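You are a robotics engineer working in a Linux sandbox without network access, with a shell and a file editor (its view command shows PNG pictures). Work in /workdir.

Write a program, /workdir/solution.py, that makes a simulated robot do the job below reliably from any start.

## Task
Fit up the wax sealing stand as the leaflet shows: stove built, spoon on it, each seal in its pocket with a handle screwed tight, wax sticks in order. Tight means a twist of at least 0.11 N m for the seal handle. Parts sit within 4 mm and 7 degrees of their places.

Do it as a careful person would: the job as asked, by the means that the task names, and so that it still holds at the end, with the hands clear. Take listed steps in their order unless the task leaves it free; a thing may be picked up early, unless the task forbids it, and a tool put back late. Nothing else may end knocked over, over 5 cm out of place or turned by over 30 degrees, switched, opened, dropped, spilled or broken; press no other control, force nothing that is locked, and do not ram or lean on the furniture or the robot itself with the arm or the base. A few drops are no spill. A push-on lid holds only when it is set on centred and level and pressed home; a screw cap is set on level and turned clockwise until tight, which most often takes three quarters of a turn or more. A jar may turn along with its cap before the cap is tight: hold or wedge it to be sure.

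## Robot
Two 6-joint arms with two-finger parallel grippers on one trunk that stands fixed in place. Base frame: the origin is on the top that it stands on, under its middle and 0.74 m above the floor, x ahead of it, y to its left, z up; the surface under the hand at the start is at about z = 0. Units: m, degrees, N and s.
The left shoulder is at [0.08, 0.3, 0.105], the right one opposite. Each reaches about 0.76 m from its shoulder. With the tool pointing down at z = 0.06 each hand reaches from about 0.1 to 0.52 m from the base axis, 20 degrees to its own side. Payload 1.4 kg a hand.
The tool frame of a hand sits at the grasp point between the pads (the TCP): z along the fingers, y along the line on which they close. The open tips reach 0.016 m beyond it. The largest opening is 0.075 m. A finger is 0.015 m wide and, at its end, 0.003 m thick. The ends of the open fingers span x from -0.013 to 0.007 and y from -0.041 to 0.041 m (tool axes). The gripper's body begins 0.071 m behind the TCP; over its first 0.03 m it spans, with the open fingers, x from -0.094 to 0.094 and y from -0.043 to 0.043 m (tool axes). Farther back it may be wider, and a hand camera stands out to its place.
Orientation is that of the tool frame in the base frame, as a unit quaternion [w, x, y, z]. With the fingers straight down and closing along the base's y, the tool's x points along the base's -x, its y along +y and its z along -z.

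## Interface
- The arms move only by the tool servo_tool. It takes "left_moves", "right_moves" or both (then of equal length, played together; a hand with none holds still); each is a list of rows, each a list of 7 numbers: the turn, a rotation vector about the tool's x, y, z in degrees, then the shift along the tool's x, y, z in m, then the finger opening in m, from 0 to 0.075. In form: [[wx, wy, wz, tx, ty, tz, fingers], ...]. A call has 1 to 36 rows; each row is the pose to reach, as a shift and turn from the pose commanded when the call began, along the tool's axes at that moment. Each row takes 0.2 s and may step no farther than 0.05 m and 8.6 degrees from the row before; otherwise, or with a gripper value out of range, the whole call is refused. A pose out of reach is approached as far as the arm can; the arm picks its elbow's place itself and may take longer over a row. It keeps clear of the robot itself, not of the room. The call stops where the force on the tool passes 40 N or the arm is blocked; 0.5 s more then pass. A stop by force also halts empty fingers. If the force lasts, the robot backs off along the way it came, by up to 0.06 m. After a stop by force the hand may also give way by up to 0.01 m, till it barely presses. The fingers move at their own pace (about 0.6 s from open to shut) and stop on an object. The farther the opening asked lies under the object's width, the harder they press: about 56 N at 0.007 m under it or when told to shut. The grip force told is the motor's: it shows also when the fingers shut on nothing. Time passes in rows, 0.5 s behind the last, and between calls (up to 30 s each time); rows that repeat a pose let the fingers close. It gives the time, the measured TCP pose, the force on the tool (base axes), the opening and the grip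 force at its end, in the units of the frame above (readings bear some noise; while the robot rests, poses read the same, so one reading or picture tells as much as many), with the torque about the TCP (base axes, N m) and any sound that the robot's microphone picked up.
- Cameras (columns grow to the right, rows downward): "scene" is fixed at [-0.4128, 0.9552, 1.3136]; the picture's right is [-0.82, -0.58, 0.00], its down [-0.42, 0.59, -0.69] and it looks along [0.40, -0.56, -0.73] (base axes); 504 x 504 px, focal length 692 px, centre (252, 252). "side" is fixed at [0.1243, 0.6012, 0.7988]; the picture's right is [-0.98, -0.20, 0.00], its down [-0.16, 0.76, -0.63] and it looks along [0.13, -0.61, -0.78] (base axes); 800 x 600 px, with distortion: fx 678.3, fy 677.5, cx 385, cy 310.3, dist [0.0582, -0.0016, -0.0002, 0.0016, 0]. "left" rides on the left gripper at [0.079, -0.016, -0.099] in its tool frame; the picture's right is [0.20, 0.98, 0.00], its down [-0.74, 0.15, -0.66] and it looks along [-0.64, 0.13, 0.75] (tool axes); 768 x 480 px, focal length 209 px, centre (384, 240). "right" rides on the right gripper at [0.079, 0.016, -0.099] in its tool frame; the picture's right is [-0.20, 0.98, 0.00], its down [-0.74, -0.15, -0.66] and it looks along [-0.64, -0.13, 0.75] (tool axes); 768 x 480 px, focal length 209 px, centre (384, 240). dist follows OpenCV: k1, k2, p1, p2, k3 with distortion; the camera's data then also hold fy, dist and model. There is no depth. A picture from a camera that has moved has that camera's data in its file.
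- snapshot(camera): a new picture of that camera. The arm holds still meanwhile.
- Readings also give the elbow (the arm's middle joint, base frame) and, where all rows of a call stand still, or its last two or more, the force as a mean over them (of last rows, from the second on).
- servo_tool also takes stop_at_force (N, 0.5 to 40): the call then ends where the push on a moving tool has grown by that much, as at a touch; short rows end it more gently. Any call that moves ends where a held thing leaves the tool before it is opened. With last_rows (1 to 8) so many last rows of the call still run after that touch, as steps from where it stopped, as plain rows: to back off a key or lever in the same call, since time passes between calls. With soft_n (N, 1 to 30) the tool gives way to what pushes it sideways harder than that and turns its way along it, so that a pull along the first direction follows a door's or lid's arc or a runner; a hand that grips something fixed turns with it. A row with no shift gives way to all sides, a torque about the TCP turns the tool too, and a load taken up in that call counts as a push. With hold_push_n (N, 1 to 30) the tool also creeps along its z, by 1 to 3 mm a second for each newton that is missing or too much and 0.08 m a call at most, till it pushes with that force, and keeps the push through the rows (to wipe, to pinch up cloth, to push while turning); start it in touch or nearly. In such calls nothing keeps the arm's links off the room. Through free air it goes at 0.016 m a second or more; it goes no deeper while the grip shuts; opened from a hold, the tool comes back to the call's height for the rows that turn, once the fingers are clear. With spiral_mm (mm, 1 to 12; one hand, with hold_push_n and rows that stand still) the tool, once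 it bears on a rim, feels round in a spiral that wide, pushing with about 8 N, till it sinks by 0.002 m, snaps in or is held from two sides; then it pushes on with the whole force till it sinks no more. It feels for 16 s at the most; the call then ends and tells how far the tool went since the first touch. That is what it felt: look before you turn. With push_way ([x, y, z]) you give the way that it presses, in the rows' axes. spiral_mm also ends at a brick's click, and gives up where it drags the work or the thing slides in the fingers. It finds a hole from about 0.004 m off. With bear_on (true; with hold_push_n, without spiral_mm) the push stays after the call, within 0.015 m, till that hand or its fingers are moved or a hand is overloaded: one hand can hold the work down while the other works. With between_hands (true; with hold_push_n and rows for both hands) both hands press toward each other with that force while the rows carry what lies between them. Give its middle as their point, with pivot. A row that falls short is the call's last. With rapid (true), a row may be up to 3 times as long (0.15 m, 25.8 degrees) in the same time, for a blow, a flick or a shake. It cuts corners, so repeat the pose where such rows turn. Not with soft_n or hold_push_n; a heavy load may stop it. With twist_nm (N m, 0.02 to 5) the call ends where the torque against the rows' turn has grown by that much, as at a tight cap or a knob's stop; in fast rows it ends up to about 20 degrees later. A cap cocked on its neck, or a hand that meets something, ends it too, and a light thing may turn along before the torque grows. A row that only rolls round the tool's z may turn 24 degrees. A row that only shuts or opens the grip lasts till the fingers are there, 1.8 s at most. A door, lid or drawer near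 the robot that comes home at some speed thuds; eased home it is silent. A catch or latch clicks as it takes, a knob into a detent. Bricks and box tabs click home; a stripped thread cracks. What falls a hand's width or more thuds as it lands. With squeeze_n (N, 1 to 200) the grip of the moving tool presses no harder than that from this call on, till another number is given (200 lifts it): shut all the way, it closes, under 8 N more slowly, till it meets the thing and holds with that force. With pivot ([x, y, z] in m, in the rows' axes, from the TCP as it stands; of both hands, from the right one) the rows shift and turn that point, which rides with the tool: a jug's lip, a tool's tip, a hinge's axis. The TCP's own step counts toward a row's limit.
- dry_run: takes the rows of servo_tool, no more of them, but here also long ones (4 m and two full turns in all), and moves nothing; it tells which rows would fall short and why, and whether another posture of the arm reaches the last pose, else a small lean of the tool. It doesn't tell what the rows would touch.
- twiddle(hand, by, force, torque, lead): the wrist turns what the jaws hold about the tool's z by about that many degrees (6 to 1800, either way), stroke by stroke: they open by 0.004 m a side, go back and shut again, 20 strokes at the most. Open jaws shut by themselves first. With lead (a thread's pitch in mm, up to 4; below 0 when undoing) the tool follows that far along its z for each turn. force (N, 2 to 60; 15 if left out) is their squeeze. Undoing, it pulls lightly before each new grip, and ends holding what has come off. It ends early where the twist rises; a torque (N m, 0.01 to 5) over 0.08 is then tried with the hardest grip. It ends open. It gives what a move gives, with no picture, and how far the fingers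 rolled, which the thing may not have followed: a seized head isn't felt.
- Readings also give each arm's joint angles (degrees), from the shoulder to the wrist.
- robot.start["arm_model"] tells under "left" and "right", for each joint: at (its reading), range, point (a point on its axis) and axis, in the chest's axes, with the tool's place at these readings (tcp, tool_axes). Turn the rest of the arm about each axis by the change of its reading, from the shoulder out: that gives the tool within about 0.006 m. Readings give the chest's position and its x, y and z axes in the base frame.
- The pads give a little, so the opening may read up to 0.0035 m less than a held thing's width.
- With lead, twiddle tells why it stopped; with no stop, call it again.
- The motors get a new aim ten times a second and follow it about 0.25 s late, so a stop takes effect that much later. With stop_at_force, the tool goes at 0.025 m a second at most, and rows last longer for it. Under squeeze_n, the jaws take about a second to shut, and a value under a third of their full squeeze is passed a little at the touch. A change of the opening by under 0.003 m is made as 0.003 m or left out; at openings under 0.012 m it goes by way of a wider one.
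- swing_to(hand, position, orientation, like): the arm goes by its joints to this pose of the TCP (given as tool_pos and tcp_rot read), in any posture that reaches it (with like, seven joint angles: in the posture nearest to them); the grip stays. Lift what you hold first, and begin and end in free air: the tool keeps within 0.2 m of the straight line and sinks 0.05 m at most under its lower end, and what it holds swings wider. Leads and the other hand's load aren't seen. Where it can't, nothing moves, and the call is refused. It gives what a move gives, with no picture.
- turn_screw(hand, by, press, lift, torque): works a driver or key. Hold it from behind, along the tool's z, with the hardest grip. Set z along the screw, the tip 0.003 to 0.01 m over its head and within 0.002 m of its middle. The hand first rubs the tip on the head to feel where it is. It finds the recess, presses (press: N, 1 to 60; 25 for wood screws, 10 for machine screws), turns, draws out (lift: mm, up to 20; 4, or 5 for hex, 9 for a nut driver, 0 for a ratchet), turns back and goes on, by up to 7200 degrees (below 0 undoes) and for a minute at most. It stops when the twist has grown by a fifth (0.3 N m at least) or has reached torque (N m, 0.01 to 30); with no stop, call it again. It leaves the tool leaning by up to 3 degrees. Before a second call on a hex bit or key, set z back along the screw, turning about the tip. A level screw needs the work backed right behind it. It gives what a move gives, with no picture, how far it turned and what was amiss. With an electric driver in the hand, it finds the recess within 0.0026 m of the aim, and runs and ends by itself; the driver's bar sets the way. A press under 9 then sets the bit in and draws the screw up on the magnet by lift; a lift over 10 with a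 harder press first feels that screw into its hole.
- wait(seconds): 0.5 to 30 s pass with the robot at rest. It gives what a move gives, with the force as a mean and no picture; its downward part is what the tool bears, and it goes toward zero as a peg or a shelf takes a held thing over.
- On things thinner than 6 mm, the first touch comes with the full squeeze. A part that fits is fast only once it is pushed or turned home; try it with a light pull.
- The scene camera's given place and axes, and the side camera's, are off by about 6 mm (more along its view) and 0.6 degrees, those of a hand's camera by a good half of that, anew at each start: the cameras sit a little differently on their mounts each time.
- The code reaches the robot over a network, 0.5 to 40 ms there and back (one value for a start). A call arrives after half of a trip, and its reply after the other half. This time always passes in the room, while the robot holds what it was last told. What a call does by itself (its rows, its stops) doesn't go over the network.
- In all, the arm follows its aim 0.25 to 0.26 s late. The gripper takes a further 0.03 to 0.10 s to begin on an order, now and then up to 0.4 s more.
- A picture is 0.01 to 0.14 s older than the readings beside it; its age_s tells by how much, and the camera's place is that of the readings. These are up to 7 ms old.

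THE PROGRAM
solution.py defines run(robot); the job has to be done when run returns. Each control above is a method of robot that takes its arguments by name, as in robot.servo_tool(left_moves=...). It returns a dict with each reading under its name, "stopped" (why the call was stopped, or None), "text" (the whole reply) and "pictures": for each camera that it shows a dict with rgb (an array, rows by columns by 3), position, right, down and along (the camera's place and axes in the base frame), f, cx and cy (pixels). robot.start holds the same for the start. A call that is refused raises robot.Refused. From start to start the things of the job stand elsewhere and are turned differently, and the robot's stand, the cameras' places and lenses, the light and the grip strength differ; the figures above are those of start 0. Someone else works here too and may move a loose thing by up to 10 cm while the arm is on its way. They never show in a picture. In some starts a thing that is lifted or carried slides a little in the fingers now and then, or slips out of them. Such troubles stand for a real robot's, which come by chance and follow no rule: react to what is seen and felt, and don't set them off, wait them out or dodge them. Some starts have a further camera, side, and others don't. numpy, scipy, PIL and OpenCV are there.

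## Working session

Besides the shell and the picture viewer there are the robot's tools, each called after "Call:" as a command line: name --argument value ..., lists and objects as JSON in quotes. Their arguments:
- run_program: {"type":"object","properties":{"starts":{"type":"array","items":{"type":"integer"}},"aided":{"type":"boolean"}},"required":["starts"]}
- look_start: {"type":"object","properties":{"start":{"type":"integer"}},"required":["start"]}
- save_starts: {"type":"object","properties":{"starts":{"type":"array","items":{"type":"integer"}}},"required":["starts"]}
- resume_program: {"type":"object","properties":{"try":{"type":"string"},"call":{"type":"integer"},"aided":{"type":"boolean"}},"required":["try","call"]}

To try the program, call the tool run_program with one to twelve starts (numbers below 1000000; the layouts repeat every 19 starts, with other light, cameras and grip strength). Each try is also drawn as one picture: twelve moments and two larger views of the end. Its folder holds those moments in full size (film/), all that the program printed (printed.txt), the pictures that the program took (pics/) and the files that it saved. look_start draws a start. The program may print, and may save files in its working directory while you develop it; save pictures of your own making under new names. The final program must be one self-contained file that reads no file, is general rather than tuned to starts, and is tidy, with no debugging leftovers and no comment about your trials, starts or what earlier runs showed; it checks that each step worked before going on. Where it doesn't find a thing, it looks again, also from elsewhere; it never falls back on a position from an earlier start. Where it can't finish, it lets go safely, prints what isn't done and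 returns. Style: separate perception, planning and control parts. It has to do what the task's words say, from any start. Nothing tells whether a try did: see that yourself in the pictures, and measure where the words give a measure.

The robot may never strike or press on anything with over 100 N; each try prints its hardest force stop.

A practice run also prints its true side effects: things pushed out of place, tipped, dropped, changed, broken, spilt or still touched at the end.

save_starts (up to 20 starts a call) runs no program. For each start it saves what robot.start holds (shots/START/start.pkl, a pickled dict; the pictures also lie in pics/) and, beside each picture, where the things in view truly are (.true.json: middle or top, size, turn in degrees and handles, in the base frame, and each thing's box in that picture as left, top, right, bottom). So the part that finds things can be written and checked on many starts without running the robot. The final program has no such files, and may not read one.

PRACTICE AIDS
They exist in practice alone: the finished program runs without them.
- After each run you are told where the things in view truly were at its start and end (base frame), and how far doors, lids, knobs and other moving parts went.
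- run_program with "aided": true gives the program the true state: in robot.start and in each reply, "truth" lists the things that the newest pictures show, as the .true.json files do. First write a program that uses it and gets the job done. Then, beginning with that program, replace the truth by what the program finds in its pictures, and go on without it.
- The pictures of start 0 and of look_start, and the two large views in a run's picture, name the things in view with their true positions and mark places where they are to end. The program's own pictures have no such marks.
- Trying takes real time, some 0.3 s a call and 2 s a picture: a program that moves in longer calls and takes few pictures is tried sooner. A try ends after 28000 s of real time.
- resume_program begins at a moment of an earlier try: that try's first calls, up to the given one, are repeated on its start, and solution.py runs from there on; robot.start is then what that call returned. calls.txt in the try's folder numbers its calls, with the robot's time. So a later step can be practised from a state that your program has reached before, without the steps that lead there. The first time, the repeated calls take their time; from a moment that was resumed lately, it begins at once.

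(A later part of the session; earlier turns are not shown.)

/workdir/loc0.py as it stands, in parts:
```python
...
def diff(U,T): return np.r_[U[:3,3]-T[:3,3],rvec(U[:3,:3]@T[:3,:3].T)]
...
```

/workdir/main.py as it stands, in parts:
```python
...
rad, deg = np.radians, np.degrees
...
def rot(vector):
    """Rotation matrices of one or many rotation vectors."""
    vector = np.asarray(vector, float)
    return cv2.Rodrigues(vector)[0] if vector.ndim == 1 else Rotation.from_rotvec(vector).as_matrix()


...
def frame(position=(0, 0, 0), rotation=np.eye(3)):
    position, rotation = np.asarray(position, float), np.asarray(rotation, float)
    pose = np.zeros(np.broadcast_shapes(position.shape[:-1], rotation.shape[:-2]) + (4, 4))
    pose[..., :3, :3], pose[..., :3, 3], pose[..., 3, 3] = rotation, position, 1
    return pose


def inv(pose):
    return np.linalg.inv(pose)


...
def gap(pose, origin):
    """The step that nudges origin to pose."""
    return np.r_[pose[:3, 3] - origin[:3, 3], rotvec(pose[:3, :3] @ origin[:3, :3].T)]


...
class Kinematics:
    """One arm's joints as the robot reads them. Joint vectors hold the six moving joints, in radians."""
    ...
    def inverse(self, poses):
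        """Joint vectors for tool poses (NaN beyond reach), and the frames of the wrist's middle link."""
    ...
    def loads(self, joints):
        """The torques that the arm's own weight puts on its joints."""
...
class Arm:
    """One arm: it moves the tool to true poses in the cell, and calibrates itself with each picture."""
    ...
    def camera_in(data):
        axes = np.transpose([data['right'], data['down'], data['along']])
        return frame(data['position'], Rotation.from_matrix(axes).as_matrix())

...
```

Call:
run_program --starts '[0,1,6,14]' --aided true

```text
start 0: the program ran to its end; ended at 77 s after 76 calls; force stops 0; side effects: none; picture: runs/006_start0/film.png
truly, at the start (base frame, m): tea light middle [0.249, 0.32, 0.016], turned -78.0 degrees; stove leg middle [0.327, 0.19, 0.044], turned -90.0 degrees; stove leg middle [0.372, 0.19, 0.044], turned -90.0 degrees; stove leg middle [0.417, 0.19, 0.044], turned -90.0 degrees; stove plate middle [0.158, 0.071, 0.013], turned -123.0 degrees; melting spoon middle [0.125, -0.116, 0.011], turned -111.0 degrees; square seal middle [0.294, -0.182, 0.023], turned 8.0 degrees; hexagon seal middle [0.448, -0.206, 0.023], turned 130.0 degrees; oval seal middle [0.285, -0.228, 0.023], turned 86.0 degrees; sealing wax stick middle [0.372, 0.255, 0.054], turned -90.0 degrees; sealing wax stick middle [0.417, 0.255, 0.054], turned -90.0 degrees; sealing wax stick middle [0.327, 0.255, 0.054], turned -90.0 degrees; seal handle middle [0.424, -0.344, 0.02], turned 30.0 degrees; seal handle middle [0.47, -0.294, 0.016], turned -48.0 degrees; seal handle middle [0.265, -0.371, 0.02], turned -54.0 degrees; sealing stand middle [0.357, -0.01, 0.051], turned -90.0 degrees
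truly, at the end (base frame, m): tea light middle [0.249, 0.32, 0.016], turned -78.0 degrees; stove leg middle [0.327, 0.19, 0.044], turned -90.0 degrees; stove leg middle [0.372, 0.19, 0.044], turned -90.0 degrees; stove leg middle [0.417, 0.19, 0.044], turned -90.0 degrees; stove plate middle [0.158, 0.071, 0.013], turned -123.0 degrees; melting spoon middle [0.125, -0.116, 0.011], turned -111.0 degrees; square seal middle [0.294, -0.182, 0.023], turned 8.0 degrees; hexagon seal middle [0.448, -0.206, 0.023], turned 130.0 degrees; oval seal middle [0.285, -0.228, 0.023], turned 86.0 degrees; sealing wax stick middle [0.372, 0.255, 0.054], turned -90.0 degrees; sealing wax stick middle [0.417, 0.255, 0.054], turned -90.0 degrees; sealing wax stick middle [0.327, 0.255, 0.054], turned -90.0 degrees; seal handle middle [0.424, -0.344, 0.02], turned 30.0 degrees; seal handle middle [0.47, -0.294, 0.016], turned -48.0 degrees; seal handle middle [0.265, -0.371, 0.02], turned -54.0 degrees; blue work board middle [0.297, -0.01, 0.013], turned -90.0 degrees
. ] [  83.39   19.15 -101.48] 1.00323897
right ctl [1.05 1.4  1.96] [ 0.46 -0.08  0.38] | vis [-1.13 -0.12 -1.03] [ 0.13 -0.24  0.19] True | [0.01 0.04 0.02] [ 0.   -0.    0.01] 0.04
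right ctl [-0.5   1.46  1.16] [ 0.3   0.18 -0.36] | vis [ 0.83 -0.41 -0.42] [-0.08 -0.07  0.14] True | [-0.01  0.01 -0.  ] [-0. -0. -0.] 0.03
right ctl [ 2.5  -1.34  1.45] [-0.07 -0.37 -0.11] | vis [ 0.02 -1.01 -0.38] [ 0.03 -0.13  0.02] True | [-0.01  0.    0.  ] [-0.  0.  0.] 0.04
right ctl [ 0.67  0.38 -0.81] [-0.02  0.03  0.3 ] | vis [-0.36 -0.07 -0.3 ] [ 0.16 -0.03  0.14] True | [ 0.01  0.01 -0.  ] [ 0. -0.  0.] 0.04
right ctl [-0.86  0.7   0.44] [-0.13 -0.08 -0.06] | vis [ 0.3  -0.29  0.31] [-0.   -0.03 -0.06] True | [ 0.04 -0.01  0.02] [-0.   -0.01 -0.01] 0.04
right ctl [2.78 2.53 0.04] [ 1.11  0.29 -0.34] | vis [ 0.73 -0.91  0.5 ] [-0.01  0.06  0.2 ] True | [-0.01 -0.    0.02] [-0.   -0.    0.01] 0.04
right ctl [ 0.37 -3.01 -0.15] [-0.85  0.05  0.14] | vis [ 0.44 -0.54 -0.21] [ 0.06 -0.03 -0.13] True | [ 0.02 -0.01  0.  ] [ 0.  0. -0.] 0.04
right small ctl [-0.88  1.79 -1.17] [ 0.59  0.12 -0.06] | vis [ 0.   -0.56 -0.4 ] [ 0.    0.07 -0.06] | tot [-0.88  1.23 -1.58] [ 0.59  0.19 -0.12]
right small ctl [-0.62 -0.77  0.68] [-0.32 -0.26 -0.21] | vis [ 0.1  -1.   -0.22] [-0.02 -0.01  0.02] | tot [-0.52 -1.77  0.45] [-0.34 -0.27 -0.19]
right small ctl [ 0.41  1.62 -0.82] [ 0.13  0.36 -0.04] | vis [-0.13 -0.5  -0.41] [ 0.02 -0.05  0.1 ] | tot [ 0.28  1.12 -1.22] [0.14 0.31 0.06]
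right small ctl [ 0.78 -1.15  0.5 ] [-0.01 -0.42 -0.56] | vis [ 0.07 -0.7  -0.35] [-0.02 -0.02 -0.08] | tot [ 0.85 -1.85  0.16] [-0.04 -0.43 -0.65]
right small ctl [-0.34  0.99  1.02] [0.4  0.12 0.16] | vis [ 0.15 -0.85 -0.42] [ 0.04 -0.06  0.07] | tot [-0.2   0.14  0.6 ] [0.44 0.06 0.23]
right small ctl [ 0.1  -1.61  0.5 ] [-0.16 -0.48 -0.15] | vis [-0.05 -0.96 -0.27] [-0.1   0.07 -0.1 ] | tot [ 0.05 -2.56  0.23] [-0.26 -0.41 -0.25]
right small ctl [-0.39  1.54  0.02] [0.16 0.31 0.15] | vis [ 0.26 -0.98 -0.29] [0.06 0.07 0.14] | tot [-0.13  0.57 -0.27] [0.22 0.38 0.29]
right small ctl [ 1.46 -0.66 -1.55] [-0.65  0.12 -0.09] | vis [-0.31 -0.63 -0.46] [ 0.03  0.01 -0.04] | tot [ 1.15 -1.29 -2.  ] [-0.62  0.13 -0.13]
right small ctl [0.5  2.37 2.04] [ 0.73 -0.07  0.13] | vis [ 0.   -0.74 -0.45] [ 0.02  0.03 -0.04] | tot [0.51 1.63 1.59] [ 0.75 -0.04  0.1 ]
right small ctl [-0.81 -0.29 -0.38] [ 0.18 -0.45  0.02] | vis [-0.25 -1.2  -0.22] [-0.02  0.08  0.06] | tot [-1.06 -1.49 -0.6 ] [ 0.16 -0.36  0.09]

start 1: the program ran to its end; ended at 68 s after 72 calls; force stops 0; side effects: none; picture: runs/006_start1/film.png
truly, at the start (base frame, m): tea light middle [0.244, 0.298, 0.016], turned 16.0 degrees; stove leg middle [0.377, 0.24, 0.044], turned -90.0 degrees; stove leg middle [0.422, 0.24, 0.044], turned -90.0 degrees; stove leg middle [0.467, 0.24, 0.044], turned -90.0 degrees; stove plate middle [0.169, 0.055, 0.011], turned -57.0 degrees; melting spoon middle [0.286, 0.18, 0.016], turned 105.0 degrees; square seal middle [0.492, -0.175, 0.023], turned -112.0 degrees; hexagon seal middle [0.357, -0.14, 0.023], turned -150.0 degrees; oval seal middle [0.309, -0.152, 0.023], turned 70.0 degrees; sealing wax stick middle [0.422, 0.305, 0.054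], turned -90.0 degrees; sealing wax stick middle [0.467, 0.305, 0.054], turned -90.0 degrees; sealing wax stick middle [0.377, 0.305, 0.054], turned -90.0 degrees; seal handle middle [0.398, -0.285, 0.021], turned -71.0 degrees; seal handle middle [0.366, -0.186, 0.021], turned 148.0 degrees; seal handle middle [0.324, -0.204, 0.021], turned -70.0 degrees; sealing stand middle [0.407, 0.04, 0.051], turned -90.0 degrees
truly, at the end (base frame, m): tea light middle [0.244, 0.298, 0.016], turned 16.0 degrees; stove leg middle [0.377, 0.24, 0.044], turned -90.0 degrees; stove leg middle [0.422, 0.24, 0.044], turned -90.0 degrees; stove leg middle [0.467, 0.24, 0.044], turned -90.0 degrees; stove plate middle [0.169, 0.055, 0.011], turned -57.0 degrees; melting spoon middle [0.286, 0.18, 0.016], turned 105.0 degrees; square seal middle [0.492, -0.175, 0.023], turned -112.0 degrees; hexagon seal middle [0.357, -0.14, 0.023], turned -150.0 degrees; oval seal middle [0.309, -0.152, 0.023], turned 70.0 degrees; sealing wax stick middle [0.422, 0.305, 0.054], turned -90.0 degrees; sealing wax stick middle [0.467, 0.305, 0.054], turned -90.0 degrees; sealing wax stick middle [0.377, 0.305, 0.054], turned -90.0 degrees; seal handle middle [0.398, -0.285, 0.021], turned -71.0 degrees; seal handle middle [0.366, -0.186, 0.021], turned 148.0 degrees; seal handle middle [0.324, -0.204, 0.021], turned -70.0 degrees; blue work board middle [0.347, 0.04, 0.013], turned -90.0 degrees
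t [ 0.16 -0.27 -0.59] [ 0.31 -0.09  0.72]
right True [-352.2  -339.48   -0.83] [-347.  -339.9  -51. ] [ 74.78  13.15 -99.36] 1.025179687
right ctl [-1.78  0.1   3.29] [ 0.64 -0.19  0.35] | vis [-0.97  0.12 -2.39] [-0.3  -0.18  0.16] True | [-0.    0.05  0.02] [-0.   -0.    0.01] 0.12
unreachable (-0.08, -0.06, 0.14, 20, 0)
right ctl [ 0.09  0.57 -2.93] [-0.08  0.85 -0.44] | vis [-0.2  -0.46 -0.46] [-0.02 -0.06  0.01] True | [-0.02 -0.    0.01] [0. 0. 0.] 0.04
right ctl [ 2.18 -2.03  2.75] [-0.33 -0.89  0.16] | vis [ 0.66  0.34 -0.29] [ 0.32 -0.12 -0.05] True | [0.02 0.01 0.  ] [ 0.01 -0.01  0.  ] 0.04
right ctl [-0.02  2.21  1.49] [ 0.42  0.22 -0.07] | vis [ 0.51 -0.15 -0.42] [ 0.06 -0.04 -0.14] True | [ 0.03  0.01 -0.01] [ 0.01 -0.   -0.  ] 0.04
right ctl [-0.64  2.78  1.12] [ 0.75  0.23 -0.04] | vis [0.99 0.2  0.22] [-0.05  0.07 -0.01] True | [-0.02  0.02  0.01] [0. 0. 0.] 0.04
right ctl [-1.41 -1.48  0.  ] [-0.11  0.16 -0.03] | vis [ 0.42 -0.1  -0.22] [-0.11 -0.08 -0.12] True | [0.   0.01 0.02] [-0.  0.  0.] 0.04
right small ctl [ 0.86  1.44 -1.67] [-0.04 -0.13 -0.13] | vis [ 0.32 -0.45 -0.4 ] [-0.08  0.    0.05] | tot [ 1.18  1.   -2.07] [-0.12 -0.13 -0.08]
right small ctl [-0.85  0.26  0.17] [-0.04 -0.28  0.01] | vis [ 0.15 -0.27 -0.28] [-0.03 -0.11 -0.07] | tot [-0.7  -0.01 -0.11] [-0.07 -0.39 -0.06]
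right small ctl [ 1.99  2.71 -4.28] [-0.35  0.64  0.03] | vis [ 0.25  0.13 -0.31] [-0.04  0.04 -0.04] | tot [ 2.25  2.84 -4.59] [-0.39  0.68 -0.01]
right small ctl [-1.65 -1.62 -1.92] [-0.67  0.19  0.03] | vis [ 0.36 -0.09 -0.51] [-0.12  0.02 -0.17] | tot [-1.28 -1.7  -2.43] [-0.79  0.21 -0.14]
right small ctl [ 0.16 -0.26 -0.25] [ 0.15  0.42 -0.39] | vis [ 0.23 -0.2  -0.19] [-0.01 -0.09  0.06] | tot [ 0.38 -0.46 -0.44] [ 0.14  0.33 -0.33]
right small ctl [-0.92  0.32  5.12] [ 0.68 -1.17  0.46] | vis [-0.07 -0.54 -0.19] [-0.13  0.06 -0.19] | tot [-1.   -0.22  4.93] [ 0.56 -1.11  0.27]
right small ctl [-1.36  1.64  2.39] [0.19 0.19 0.26] | vis [ 0.1  -0.45 -0.03] [-0.03 -0.03  0.01] | tot [-1.26  1.18  2.36] [0.16 0.16 0.27]
right small ctl [-0.4  -1.56 -7.11] [-0.64  1.02  0.1 ] | vis [ 0.31 -0.28 -0.59] [-0.15 -0.02 -0.1 ] | tot [-0.09 -1.84 -7.7 ] [-0.79  1.    0.  ]
right small ctl [-1.8   0.64 -3.25] [-0.56  0.93  0.27] | vis [ 0.33  0.03 -0.57] [0.04 0.03 0.09] | tot [-1.47  0.68 -3.82] [-0.52  0.96  0.35]
right small ctl [-0.57 -1.23  0.26] [0.25 0.05 0.07] | vis [ 0.13 -0.39 -0.19] [-0.07 -0.12 -0.01] | tot [-0.44 -1.62  0.08] [ 0.18 -0.07  0.07]

start 6: the program ran to its end; ended at 72 s after 74 calls; force stops 0; side effects: none; picture: runs/006_start6/film.png
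truly, at the start (base frame, m): tea light middle [0.23, -0.067, 0.016], turned -52.0 degrees; stove leg middle [0.327, 0.14, 0.044], turned -90.0 degrees; stove leg middle [0.372, 0.14, 0.044], turned -90.0 degrees; stove leg middle [0.417, 0.14, 0.044], turned -90.0 degrees; stove plate middle [0.145, -0.109, 0.013], turned 63.0 degrees; melting spoon middle [0.191, 0.07, 0.016], turned -162.0 degrees; square seal middle [0.453, -0.109, 0.023], turned -4.0 degrees; hexagon seal middle [0.449, -0.274, 0.023], turned 78.0 degrees; oval seal middle [0.274, -0.26, 0.023], turned -33.0 degrees; sealing wax stick middle [0.372, 0.205, 0.054], turned -90.0 degrees; sealing wax stick middle [0.417, 0.205, 0.054], turned -90.0 degrees; sealing wax stick middle [0.327, 0.205, 0.054], turned -90.0 degrees; seal handle middle [0.339, -0.285, 0.021], turned -139.0 degrees; seal handle middle [0.368, -0.4, 0.021], turned 46.0 degrees; seal handle middle [0.3, -0.387, 0.021], turned 75.0 degrees; sealing stand middle [0.357, -0.06, 0.051], turned -90.0 degrees
truly, at the end (base frame, m): tea light middle [0.23, -0.067, 0.016], turned -52.0 degrees; stove leg middle [0.327, 0.14, 0.044], turned -90.0 degrees; stove leg middle [0.372, 0.14, 0.044], turned -90.0 degrees; stove leg middle [0.417, 0.14, 0.044], turned -90.0 degrees; stove plate middle [0.145, -0.109, 0.013], turned 63.0 degrees; melting spoon middle [0.191, 0.07, 0.016], turned -162.0 degrees; square seal middle [0.453, -0.109, 0.023], turned -4.0 degrees; hexagon seal middle [0.449, -0.274, 0.023], turned 78.0 degrees; oval seal middle [0.274, -0.26, 0.023], turned -33.0 degrees; sealing wax stick middle [0.372, 0.205, 0.054], turned -90.0 degrees; sealing wax stick middle [0.417, 0.205, 0.054], turned -90.0 degrees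; sealing wax stick middle [0.327, 0.205, 0.054], turned -90.0 degrees; seal handle middle [0.339, -0.285, 0.021], turned -139.0 degrees; seal handle middle [0.368, -0.4, 0.021], turned 46.0 degrees; seal handle middle [0.3, -0.387, 0.021], turned 75.0 degrees; blue work board middle [0.297, -0.06, 0.013], turned -90.0 degrees
1  -51. ] [ 78.25  13.52 -97.7 ] 0.985722634
right ctl [2.41 1.99 0.41] [ 0.31 -0.37  0.37] | vis [-0.59 -0.5  -1.36] [-0.22  0.13  0.22] True | [-0.02  0.03 -0.02] [0.   0.01 0.01] 0.04
right ctl [-1.71 -0.93 -0.18] [-0.13  0.77 -0.11] | vis [ 0.02 -0.04 -0.48] [ 0.07 -0.25 -0.03] True | [0.01 0.02 0.01] [ 0. -0. -0.] 0.04
right ctl [1.44 0.31 2.05] [ 0.12 -0.85 -0.03] | vis [ 0.62 -0.48  0.59] [ 0.09 -0.09  0.1 ] True | [0.02 0.   0.03] [ 0.01 -0.01  0.  ] 0.04
right ctl [-0.23 -0.49 -1.2 ] [-0.39  0.55  0.28] | vis [-0.    0.56 -1.28] [ 0.28 -0.03  0.18] True | [ 0.01  0.01 -0.01] [ 0.   -0.    0.01] 0.1
right ctl [-0.64  2.53  1.38] [ 0.45 -0.46 -0.48] | vis [ 0.91 -0.01 -0.22] [ 0.04  0.04 -0.07] True | [ 0.02 -0.04 -0.01] [-0.   -0.   -0.01] 0.04
right ctl [-0.54  1.3  -2.68] [0.57 0.49 0.46] | vis [ 0.18 -0.52  0.04] [-0.01  0.06  0.06] True | [-0.01  0.    0.03] [0. 0. 0.] 0.04
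right ctl [ 1.37 -3.76  0.47] [-0.66 -0.39 -0.23] | vis [ 0.06 -0.23 -0.6 ] [-0.09  0.   -0.02] True | [-0.   -0.   -0.02] [-0.  0.  0.] 0.03
right small ctl [-1.89 -0.49 -0.92] [ 0.02  0.43 -0.38] | vis [-0.11 -0.29 -0.43] [-0.01 -0.01 -0.  ] | tot [-2.   -0.78 -1.36] [ 0.01  0.42 -0.38]
right small ctl [0.99 0.25 0.83] [-0.23 -0.26  0.3 ] | vis [ 0.18 -0.43 -0.68] [-0.1   0.    0.12] | tot [ 1.17 -0.17  0.16] [-0.33 -0.25  0.42]
right small ctl [-0.54  1.    1.23] [0.36 0.09 0.37] | vis [-0.08  0.06 -0.27] [ 0.04 -0.03 -0.01] | tot [-0.61  1.06  0.96] [0.4  0.06 0.36]
right small ctl [-0.8  -0.88 -1.4 ] [-0.41 -0.2  -0.03] | vis [ 0.08 -0.31 -0.52] [-0.02 -0.08 -0.18] | tot [-0.73 -1.19 -1.92] [-0.43 -0.28 -0.21]
right small ctl [-1.7   0.81  2.22] [ 0.26 -0.07  0.32] | vis [ 0.06 -0.1  -0.27] [-0.1  -0.    0.06] | tot [-1.64  0.71  1.95] [ 0.16 -0.07  0.38]
right small ctl [-0.6  -2.34 -2.05] [-0.63  0.54 -0.48] | vis [-0.25 -0.54 -0.92] [ 0.01  0.16 -0.07] | tot [-0.85 -2.88 -2.96] [-0.63  0.7  -0.55]
right small ctl [2.02 0.65 0.58] [ 0.49 -0.32  0.36] | vis [ 0.11 -0.15 -0.39] [-0.11  0.05  0.14] | tot [2.13 0.49 0.2 ] [ 0.38 -0.27  0.5 ]
right small ctl [-1.91  0.02 -0.95] [-0.05  0.57  0.03] | vis [-0.31 -0.48 -0.57] [-0.15  0.05 -0.05] | tot [-2.22 -0.46 -1.52] [-0.2   0.62 -0.03]
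right small ctl [-0.75  2.49  0.26] [0.49 0.41 0.07] | vis [ 0.37 -0.21 -0.48] [-0.05 -0.11 -0.05] | tot [-0.37  2.28 -0.22] [0.44 0.3  0.02]
right small ctl [-0.91 -0.25 -1.56] [-0.32  0.15  0.36] | vis [ 0.01 -0.4  -0.61] [-0.1   0.08  0.03] | tot [-0.9  -0.66 -2.17] [-0.43  0.23  0.4 ]

start 14: the program ran to its end; ended at 72 s after 74 calls; force stops 0; side effects: none; picture: runs/006_start14/film.png
truly, at the start (base frame, m): tea light middle [0.176, 0.056, 0.014], turned 31.0 degrees; stove leg middle [0.377, 0.14, 0.044], turned -90.0 degrees; stove leg middle [0.422, 0.14, 0.044], turned -90.0 degrees; stove leg middle [0.467, 0.14, 0.044], turned -90.0 degrees; stove plate middle [0.245, -0.291, 0.013], turned -123.0 degrees; melting spoon middle [0.173, -0.123, 0.007], turned -94.0 degrees; square seal middle [0.325, -0.267, 0.023], turned -104.0 degrees; hexagon seal middle [0.298, -0.219, 0.023], turned -88.0 degrees; oval seal middle [0.481, -0.283, 0.023], turned 63.0 degrees; sealing wax stick middle [0.422, 0.205, 0.054], turned -90.0 degrees; sealing wax stick middle [0.467, 0.205, 0.054], turned -90.0 degrees; sealing wax stick middle [0.377, 0.205, 0.054], turned -90.0 degrees; seal handle middle [0.315, -0.363, 0.02], turned -158.0 degrees; seal handle middle [0.312, -0.421, 0.02], turned -79.0 degrees; seal handle middle [0.467, -0.391, 0.02], turned -63.0 degrees; sealing stand middle [0.407, -0.06, 0.051], turned -90.0 degrees
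truly, at the end (base frame, m): tea light middle [0.176, 0.056, 0.014], turned 31.0 degrees; stove leg middle [0.377, 0.14, 0.044], turned -90.0 degrees; stove leg middle [0.422, 0.14, 0.044], turned -90.0 degrees; stove leg middle [0.467, 0.14, 0.044], turned -90.0 degrees; stove plate middle [0.245, -0.291, 0.013], turned -123.0 degrees; melting spoon middle [0.173, -0.123, 0.007], turned -94.0 degrees; square seal middle [0.325, -0.267, 0.023], turned -104.0 degrees; hexagon seal middle [0.298, -0.219, 0.023], turned -88.0 degrees; oval seal middle [0.481, -0.283, 0.023], turned 63.0 degrees; sealing wax stick middle [0.422, 0.205, 0.054], turned -90.0 degrees; sealing wax stick middle [0.467, 0.205, 0.054], turned -90.0 degrees; sealing wax stick middle [0.377, 0.205, 0.054], turned -90.0 degrees; seal handle middle [0.315, -0.363, 0.02], turned -158.0 degrees; seal handle middle [0.312, -0.421, 0.02], turned -79.0 degrees; seal handle middle [0.467, -0.391, 0.02], turned -63.0 degrees; blue work board middle [0.347, -0.06, 0.013], turned -90.0 degrees
-347.1 -240.1  -51. ] [  78.21   18.51 -100.52] 1.093460806
right ctl [ 0.31  2.01 -0.34] [0.66 0.05 0.46] | vis [-1.42  0.27 -0.23] [ 0.21 -0.46  0.24] True | [0. 0. 0.] [ 0. -0.  0.] 0.04
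right ctl [-2.38  0.25  0.38] [-0.25  0.73 -0.5 ] | vis [-0.3  -0.51  0.24] [ 0.01 -0.17 -0.06] True | [ 0.03 -0.01  0.01] [-0. -0. -0.] 0.04
right ctl [1.83 0.7  0.91] [-0.15 -0.41  0.39] | vis [-0.98 -0.79  0.32] [ 0.09 -0.05  0.04] True | [-0.01 -0.01  0.01] [ 0. -0.  0.] 0.04
right ctl [-0.21 -0.17 -1.87] [-0.18  0.02 -0.05] | vis [-0.62 -0.73 -0.75] [0.07 0.03 0.09] True | [ 0.01 -0.   -0.01] [-0. -0.  0.] 0.1
right ctl [-2.18  1.26  2.72] [ 0.55 -0.37 -0.49] | vis [ 0.69 -0.82  0.66] [-0.04  0.08 -0.18] True | [ 0.01 -0.05  0.02] [-0.   -0.   -0.01] 0.04
right ctl [ 3.61  0.28 -4.39] [0.68 0.21 0.04] | vis [-0.74 -0.12  0.43] [-0.04  0.06  0.11] True | [0.   0.02 0.03] [0.   0.   0.01] 0.04
right ctl [-2.64 -1.04 -0.85] [-0.48  0.66  0.07] | vis [-0.64 -0.3  -0.05] [ 0.08 -0.05 -0.1 ] True | [ 0. -0. -0.] [ 0. -0. -0.] 0.04
right small ctl [-0.61 -0.25 -0.84] [-0.26  0.07 -0.16] | vis [-0.91 -0.25 -0.16] [-0.06 -0.03  0.  ] | tot [-1.52 -0.49 -1.  ] [-0.32  0.04 -0.16]
right small ctl [-1.   -0.14 -0.03] [-0.14 -0.03  0.13] | vis [-0.92 -0.27  0.06] [ 0.04 -0.01  0.02] | tot [-1.93 -0.41  0.03] [-0.1  -0.03  0.15]
right small ctl [ 2.02  0.47 -0.28] [ 0.39 -0.29 -0.21] | vis [-0.39  0.37  0.03] [-0.04 -0.    0.  ] | tot [ 1.63  0.85 -0.24] [ 0.35 -0.29 -0.21]
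right small ctl [-0.21  0.39  0.29] [-0.02  0.01  0.05] | vis [-0.59  0.2  -0.18] [ 0.11 -0.03 -0.1 ] | tot [-0.79  0.58  0.11] [ 0.08 -0.01 -0.05]
right small ctl [-1.55  0.78  0.18] [0.15 0.09 0.18] | vis [-0.68 -0.36 -0.18] [-0.09  0.03  0.03] | tot [-2.24  0.42  0.  ] [0.06 0.12 0.21]
right small ctl [-0.65 -0.69 -0.41] [-0.18  0.22 -0.19] | vis [-1.14 -0.23 -0.15] [-0.05  0.13 -0.17] | tot [-1.79 -0.92 -0.56] [-0.23  0.35 -0.36]
right small ctl [ 0.88  0.05 -0.32] [-0.27  0.08  0.04] | vis [-0.64  0.13 -0.08] [ 0.04 -0.04 -0.01] | tot [ 0.24  0.18 -0.4 ] [-0.24  0.04  0.03]
right small ctl [ 0.86 -1.67 -0.8 ] [-0.1   0.18 -0.23] | vis [-1.11 -0.09 -0.02] [-0.02  0.06 -0.07] | tot [-0.26 -1.76 -0.82] [-0.11  0.24 -0.3 ]
right small ctl [ 0.41  0.09 -0.49] [0.06 0.1  0.02] | vis [-0.48  0.07  0.01] [ 0.05 -0.02 -0.06] | tot [-0.08  0.16 -0.49] [ 0.11  0.08 -0.04]
right small ctl [-1.55 -0.27 -0.35] [-0.18  0.09 -0.29] | vis [-0.55 -0.24  0.31] [0.08 0.05 0.12] | tot [-2.1  -0.52 -0.04] [-0.09  0.14 -0.17]
```

```bash
cd /workdir; cat > ana1.py <<'EOF'
from main import *
import pickle,sys
np.set_printoptions(suppress=True,precision=2,linewidth=200)
def P(r,h): return frame(r[h+'_tool_pos'],Rotation.from_quat(np.roll(r[h+'_tcp_rot'],-1)).as_matrix())
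for run in sys.argv[1:]:
    L=pickle.load(open(f'runs/{run}/log.pkl','rb'));s=L[0][2]
    for h in('left','right'):
        K=Kinematics(s['arm_model'][h],s['chest position'])
        M0=inv(P(s,h))@Arm.camera_in(s['pictures'][h]);G=[];GB=[]
        cmd=P(s,h);q0=K.inverse(cmd)[0];R=[];qc0=q0;dq=[]
        for n,k,r in L[1:]:
            if n=='servo_tool' and h+'_moves' in k:
                rows=np.array(k[h+'_moves']);C=cmd@frame(rows[:,3:6],rot(rad(rows[:,:3])));cmd=C[-1];last=r
                qc=K.inverse(cmd)[0];q=K.inverse(P(r,h))[0];R.append(np.r_[deg(q-q0),deg(qc-q)]);q0=q
                dq.append(deg(q)-np.array(r[h+'_joint angles'])[K.MOVING])
            if n=='snapshot' and k['camera']==h:
                G.append(gap(inv(P(last,h))@Arm.camera_in(r['pictures'][h]),M0))
        G=np.array(G);R=np.array(R)
        print(run,h,'mount0',M0[:3,3]*1e3,'model-read',gap(K.tool,P(s,h))[:3]*1e3,'gap mean',G[:,:3].mean(0)*1e3,deg(G[:,3:].mean(0)),'sd',G[:,:3].std(0)*1e3, 'dq',np.mean(dq,0),np.std(dq,0))
        for j in range(6):
            p=R[R[:,j]>.15,6+j];m=R[R[:,j]<-.15,6+j]
            print('   J',j+1,'b %.2f c %.2f sd %.2f %.2f'%((np.median(p)-np.median(m))/2,(np.median(p)+np.median(m))/2,p.std(),m.std()),end='')
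        print()
        if run=='006_start1' and h=='right': print(R)
EOF
OMP_NUM_THREADS=1 python ana1.py 006_start0 006_start1 006_start6 006_start14
```

```text
006_start0 left mount0 [ 79.4  -15.91 -99.62] model-read [ 0.  -0.3 -0.2] gap mean [-0.1  -0.27 -0.43] [ 0.04  0.04 -0.04] sd [0.2  0.18 0.14] dq [-0.03 -0.03  0.06 -0.02  0.01 -0.02] [0.04 0.06 0.07 0.07 0.04 0.06]
   J 1 b 0.33 c -0.01 sd 0.15 0.10   J 2 b 1.11 c -0.05 sd 0.20 0.80   J 3 b 1.02 c -0.40 sd 0.56 0.25   J 4 b 0.81 c -0.00 sd 0.15 0.60   J 5 b 0.76 c -0.07 sd 0.15 0.47   J 6 b 0.64 c 0.02 sd 0.18 0.09
006_start0 right mount0 [ 77.69  16.82 -98.16] model-read [ 0.1  0.  -0.2] gap mean [ 0.46 -0.66 -0.01] [ 0.02 -0.01  0.02] sd [0.23 0.37 0.21] dq [ 0.05  0.05 -0.07  0.04  0.    0.04] [0.05 0.07 0.08 0.06 0.06 0.05]
   J 1 b 0.30 c 0.02 sd 0.12 0.09   J 2 b 1.12 c -0.18 sd 0.16 0.72   J 3 b 1.09 c -0.07 sd 0.20 0.31   J 4 b 0.89 c -0.16 sd 0.26 0.24   J 5 b 0.58 c 0.18 sd 0.19 0.43   J 6 b 0.67 c 0.04 sd 0.20 0.13
006_start1 left mount0 [ 79.43 -16.25 -99.85] model-read [ 0.   0.2 -0.2] gap mean [-0.15 -0.14 -0.1 ] [-0.07 -0.02  0.04] sd [0.21 0.21 0.17] dq [ 0.02 -0.01 -0.03  0.04  0.01  0.01] [0.04 0.06 0.09 0.08 0.05 0.07]
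   J 1 b 0.38 c 0.06 sd 0.12 0.05   J 2 b 1.04 c -0.17 sd 0.25 0.22   J 3 b 1.07 c -0.14 sd 0.20 0.77   J 4 b 1.01 c -0.01 sd 0.39 0.27   J 5 b 0.63 c 0.16 sd 0.15 0.34   J 6 b 0.60 c 0.07 sd 0.26 0.12
006_start1 right mount0 [ 78.    17.19 -98.22] model-read [ 0.2  0.  -0.5] gap mean [ 0.31 -0.15 -0.12] [ 0.12 -0.05 -0.04] sd [0.23 0.23 0.22] dq [-0.02  0.02 -0.07  0.05 -0.01 -0.03] [0.04 0.07 0.1  0.08 0.05 0.07]
   J 1 b 0.30 c 0.05 sd 0.08 0.08   J 2 b 1.20 c -0.10 sd 0.30 1.03   J 3 b 1.05 c -0.12 sd 0.94 0.80   J 4 b 0.90 c -0.13 sd 0.27 0.86   J 5 b 0.67 c 0.13 sd 0.17 0.39   J 6 b 0.75 c 0.05 sd 0.12 0.16
[[  1.63 -19.53  14.42   0.3    0.77   0.6    0.46  -1.2    0.67   0.67   0.77   0.75]
 [ 30.63   8.93 -11.22   1.73   1.09   9.42   0.26   0.72  -1.04   0.7    0.46   0.48]
 [ 14.15  23.19 -29.43  -3.56  11.6   24.58   0.32   1.65  -2.02   1.3    0.86   0.85]
 [-10.02 -19.72  36.44 -24.89  -8.74 -29.51  -0.26  -1.29   0.87  -1.15  -0.52  -1.03]
 [-34.45  -6.04   0.84  23.7   -3.25 -10.63  -0.14   0.94  -1.07   0.9    0.71  -0.54]
 [ 10.37 -15.94  18.11   4.16  -0.9    0.37   0.49  -1.12   0.97   0.47  -0.5    0.67]
 [ 37.86  24.11 -28.23   3.06  -0.85  -0.84   0.41   0.93  -0.95   0.77  -0.16  -0.65]
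 [ -6.78   6.42  -4.41 -20.58   7.73  20.28  -0.25   1.2   -1.22  -1.04   0.97   0.84]
 [ -0.05   0.19  -1.02   0.99   0.28  -0.09  -0.36   1.    -1.17   0.95   0.69  -0.77]
 [  0.91   2.44  -3.4    1.36   0.79  -0.4    0.24   1.5   -1.62   1.25   0.64  -0.7 ]
 [ -1.    -0.27   0.51  -0.2   -0.97  -0.6   -0.17  -1.92   1.69  -0.99  -0.51  -0.57]
 [  1.4   -0.88   1.88  -1.     1.09   2.31   0.37  -1.61   1.1   -1.02   0.81   0.87]
 [ -1.03  -2.43   3.13  -2.24  -2.14  -1.56  -0.12  -1.92   1.37  -1.33  -0.62  -0.89]
 [  0.98   0.69  -1.45   0.56   1.37   0.01   0.34   1.38  -1.62   1.43   0.8    0.85]
 [ -1.1    1.02  -0.39   1.12  -0.78  -0.66  -0.27   0.98   0.99   0.61  -0.59  -0.73]
 [ -0.23  -0.29   0.96  -0.13   0.75   0.2   -0.04  -1.33   0.27   0.77   1.05   0.85]
 [  1.37  -0.67   1.06  -0.84  -0.72   1.3    0.34  -1.98   1.35  -1.3   -0.58   0.72]
 [ -2.09  -0.08  -1.85   0.76  -1.16  -2.01  -0.26   0.51  -1.14   0.89  -0.57  -0.58]
 [-34.9  -13.57   9.45  18.37  -5.3  -18.    -0.31   0.9   -1.17   0.67  -0.59  -0.91]]
006_start6 left mount0 [ 79.23 -15.94 -99.8 ] model-read [ 0.   0.  -0.2] gap mean [-0.07 -0.32 -0.  ] [ 0.    0.   -0.02] sd [0.17 0.16 0.21] dq [-0.01 -0.01 -0.03  0.07 -0.    0.  ] [0.04 0.06 0.06 0.06 0.07 0.07]
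   J 1 b 0.47 c -0.03 sd 0.09 0.07   J 2 b 1.24 c -0.17 sd 0.11 0.82   J 3 b 1.03 c -0.09 sd 0.84 0.16   J 4 b 0.81 c -0.11 sd 0.19 0.26   J 5 b 0.58 c 0.03 sd 0.11 0.51   J 6 b 0.61 c 0.01 sd 0.26 0.18
006_start6 right mount0 [ 78.25  16.08 -98.66] model-read [ 0.  -0.1 -0.3] gap mean [0.17 0.03 0.06] [0.08 0.04 0.01] sd [0.25 0.28 0.21] dq [ 0.02  0.01 -0.08  0.05 -0.01  0.01] [0.03 0.05 0.05 0.07 0.05 0.05]
   J 1 b 0.39 c -0.03 sd 0.06 0.17   J 2 b 0.89 c -0.00 sd 0.17 0.19   J 3 b 1.03 c -0.21 sd 0.18 0.20   J 4 b 0.62 c -0.00 sd 0.21 0.20   J 5 b 0.61 c 0.14 sd 0.09 0.45   J 6 b 0.60 c 0.03 sd 0.17 0.13
006_start14 left mount0 [ 78.59 -16.03 -99.56] model-read [-0.1 -0.2 -0.1] gap mean [-0.02  0.03 -0.17] [-0.05  0.04  0.01] sd [0.14 0.21 0.16] dq [-0.03  0.02 -0.03  0.01 -0.01 -0.03] [0.04 0.08 0.15 0.11 0.08 0.04]
   J 1 b 0.36 c 0.06 sd 0.11 0.06   J 2 b 1.10 c -0.01 sd 0.37 0.99   J 3 b 1.03 c -0.34 sd 1.04 0.71   J 4 b 0.83 c 0.02 sd 0.43 0.25   J 5 b 0.52 c 0.06 sd 0.16 0.36   J 6 b 0.70 c -0.05 sd 0.16 0.17
006_start14 right mount0 [ 78.91  14.96 -98.68] model-read [-0.1  0.   0.2] gap mean [0.57 0.29 0.09] [ 0.03 -0.04  0.1 ] sd [0.34 0.19 0.17] dq [ 0.    0.05 -0.07  0.03 -0.    0.01] [0.03 0.06 0.07 0.07 0.06 0.05]
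   J 1 b 0.36 c 0.03 sd 0.08 0.11   J 2 b 0.94 c -0.11 sd 0.15 0.25   J 3 b 0.95 c -0.14 sd 0.19 0.70   J 4 b 0.57 c -0.23 sd 0.24 0.34   J 5 b 0.71 c 0.11 sd 0.17 0.38   J 6 b 0.73 c 0.19 sd 0.19 0.16
```

```bash
cd /workdir; cat > ana2.py <<'EOF'
from main import *
import pickle,sys
np.set_printoptions(suppress=True,precision=2,linewidth=200)
def P(r,h): return frame(r[h+'_tool_pos'],Rotation.from_quat(np.roll(r[h+'_tcp_rot'],-1)).as_matrix())
A=[]
for run in sys.argv[1:]:
    L=pickle.load(open(f'runs/{run}/log.pkl','rb'));s=L[0][2]
    for h in('left','right'):
        K=Kinematics(s['arm_model'][h],s['chest position'])
        cmd=P(s,h);q0=K.inverse(cmd)[0];R=[];qc0=q0
        for n,k,r in L[1:]:
            if n=='servo_tool' and h+'_moves' in k:
                rows=np.array(k[h+'_moves']);C=cmd@frame(rows[:,3:6],rot(rad(rows[:,:3])));cmd=C[-1]
                Q=np.vstack([qc0,K.inverse(C)[0]]);qc=Q[-1];q=K.inverse(P(r,h))[0]
                mono=np.array([(np.diff(Q[-6:,j])*np.sign((q-q0)[j])>=-1e-3).all() for j in range(6)])
                R.append(np.r_[deg(q-q0),deg(qc-q),K.loads(q),mono,q]);q0=q;qc0=qc
        A.append(np.array(R))
for j in range(6):
    X=[];Yv=[]
    for i,R in enumerate(A):
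        m=(np.abs(R[:,j])>.3)&(R[:,18+j]>0)&np.isfinite(R[:,6+j]);R=R[m];s=np.sign(R[:,j])
        o=np.zeros((len(R),len(A)));o[:,i]=1
        X.append(np.c_[s,s*np.abs(R[:,12+j]),s*(np.abs(R[:,j])<3),R[:,12+j],o]);Yv.append(R[:,6+j])
    X=np.vstack(X);Yv=np.concatenate(Yv);w=np.ones(len(X))
    for it in range(9):
        th=np.linalg.solve((X.T*w)@X+1e-3*np.eye(X.shape[1]),(X.T*w)@Yv);e=Yv-X@th;w=1/(1+(e/.3)**2)
    print('J',j+1,len(X),'b0,b/load,small,c/load',np.round(th[:4],3),'c',th[4:].mean().round(2),th[4:].std().round(2),'res',(1.48*np.median(np.abs(e))).round(2),'load',np.percentile(X[:,3],[5,50,95]))
    print('    per arm b resid',np.array([np.mean((e*X[:,0])[X[:,4+i]>0]) for i in range(len(A))]))
EOF
OMP_NUM_THREADS=1 python ana2.py 006_start0 006_start1 006_start6 006_start14;OMP_NUM_THREADS=1 python ana2.py 005_start0 005_start1 005_start6 005_start14
```

```text
J 1 136 b0,b/load,small,c/load [ 0.37  0.   -0.02  0.  ] c 0.02 0.03 res 0.1 load [0. 0. 0.]
    per arm b resid [-0.01 -0.06  0.04 -0.07  0.08  0.02 -0.01  0.03]
J 2 124 b0,b/load,small,c/load [ 0.18  0.14 -0.07 -0.03] c 0.05 0.06 res 0.21 load [4.3  6.93 9.28]
    per arm b resid [ 0.01  0.1  -0.06  0.11  0.14 -0.02 -0.12 -0.15]
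J 3 133 b0,b/load,small,c/load [ 0.26  0.16 -0.03  0.05] c -0.41 0.1 res 0.25 load [4.72 5.17 5.29]
    per arm b resid [-0.04  0.03  0.07  0.14  0.05 -0.05 -0.08 -0.12]
J 4 139 b0,b/load,small,c/load [ 0.49  1.23 -0.12 -0.2 ] c 0.11 0.09 res 0.21 load [-0.04  0.4   0.49]
    per arm b resid [ 0.01  0.04  0.21  0.12 -0.04 -0.18  0.01 -0.14]
J 5 136 b0,b/load,small,c/load [ 0.65  1.58 -0.07  0.2 ] c 0.08 0.06 res 0.13 load [-0.07 -0.04  0.01]
    per arm b resid [ 0.11 -0.07 -0.02  0.   -0.01 -0.01 -0.1   0.08]
J 6 143 b0,b/load,small,c/load [ 0.75  0.   -0.12  0.  ] c 0.04 0.05 res 0.14 load [0. 0. 0.]
    per arm b resid [-0.01  0.02 -0.05  0.07  0.02 -0.11  0.02  0.04]
J 1 239 b0,b/load,small,c/load [0.32 0.   0.03 0.  ] c 0.0 0.12 res 0.22 load [0. 0. 0.]
    per arm b resid [ 0.   -0.1   0.07 -0.04  0.04  0.01 -0.06 -0.06]
J 2 228 b0,b/load,small,c/load [ 0.24  0.12  0.07 -0.01] c -0.21 0.32 res 0.19 load [1.1  4.81 8.47]
    per arm b resid [ 0.07  0.01 -0.05  0.04 -0.    0.01 -0.01 -0.09]
J 3 222 b0,b/load,small,c/load [-0.44  0.29 -0.14 -0.16] c 0.83 0.39 res 0.27 load [4.67 5.15 5.55]
    per arm b resid [ 0.04 -0.01  0.05 -0.12 -0.12 -0.17  0.06  0.1 ]
J 4 201 b0,b/load,small,c/load [ 0.78  0.54 -0.26  0.24] c -0.15 0.12 res 0.26 load [-0.13  0.38  0.76]
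    per arm b resid [ 0.13 -0.07  0.12  0.07 -0.02 -0.27  0.11 -0.04]
J 5 214 b0,b/load,small,c/load [ 0.73  0.31 -0.14 -0.94] c -0.03 0.05 res 0.2 load [-0.14 -0.01  0.13]
    per arm b resid [ 0.14 -0.08  0.03  0.    0.02  0.18 -0.08  0.06]
J 6 252 b0,b/load,small,c/load [ 0.92  0.   -0.32  0.  ] c -0.02 0.09 res 0.3 load [0. 0. 0.]
    per arm b resid [ 0.07 -0.12  0.02  0.16  0.04 -0.07  0.09 -0.06]
```

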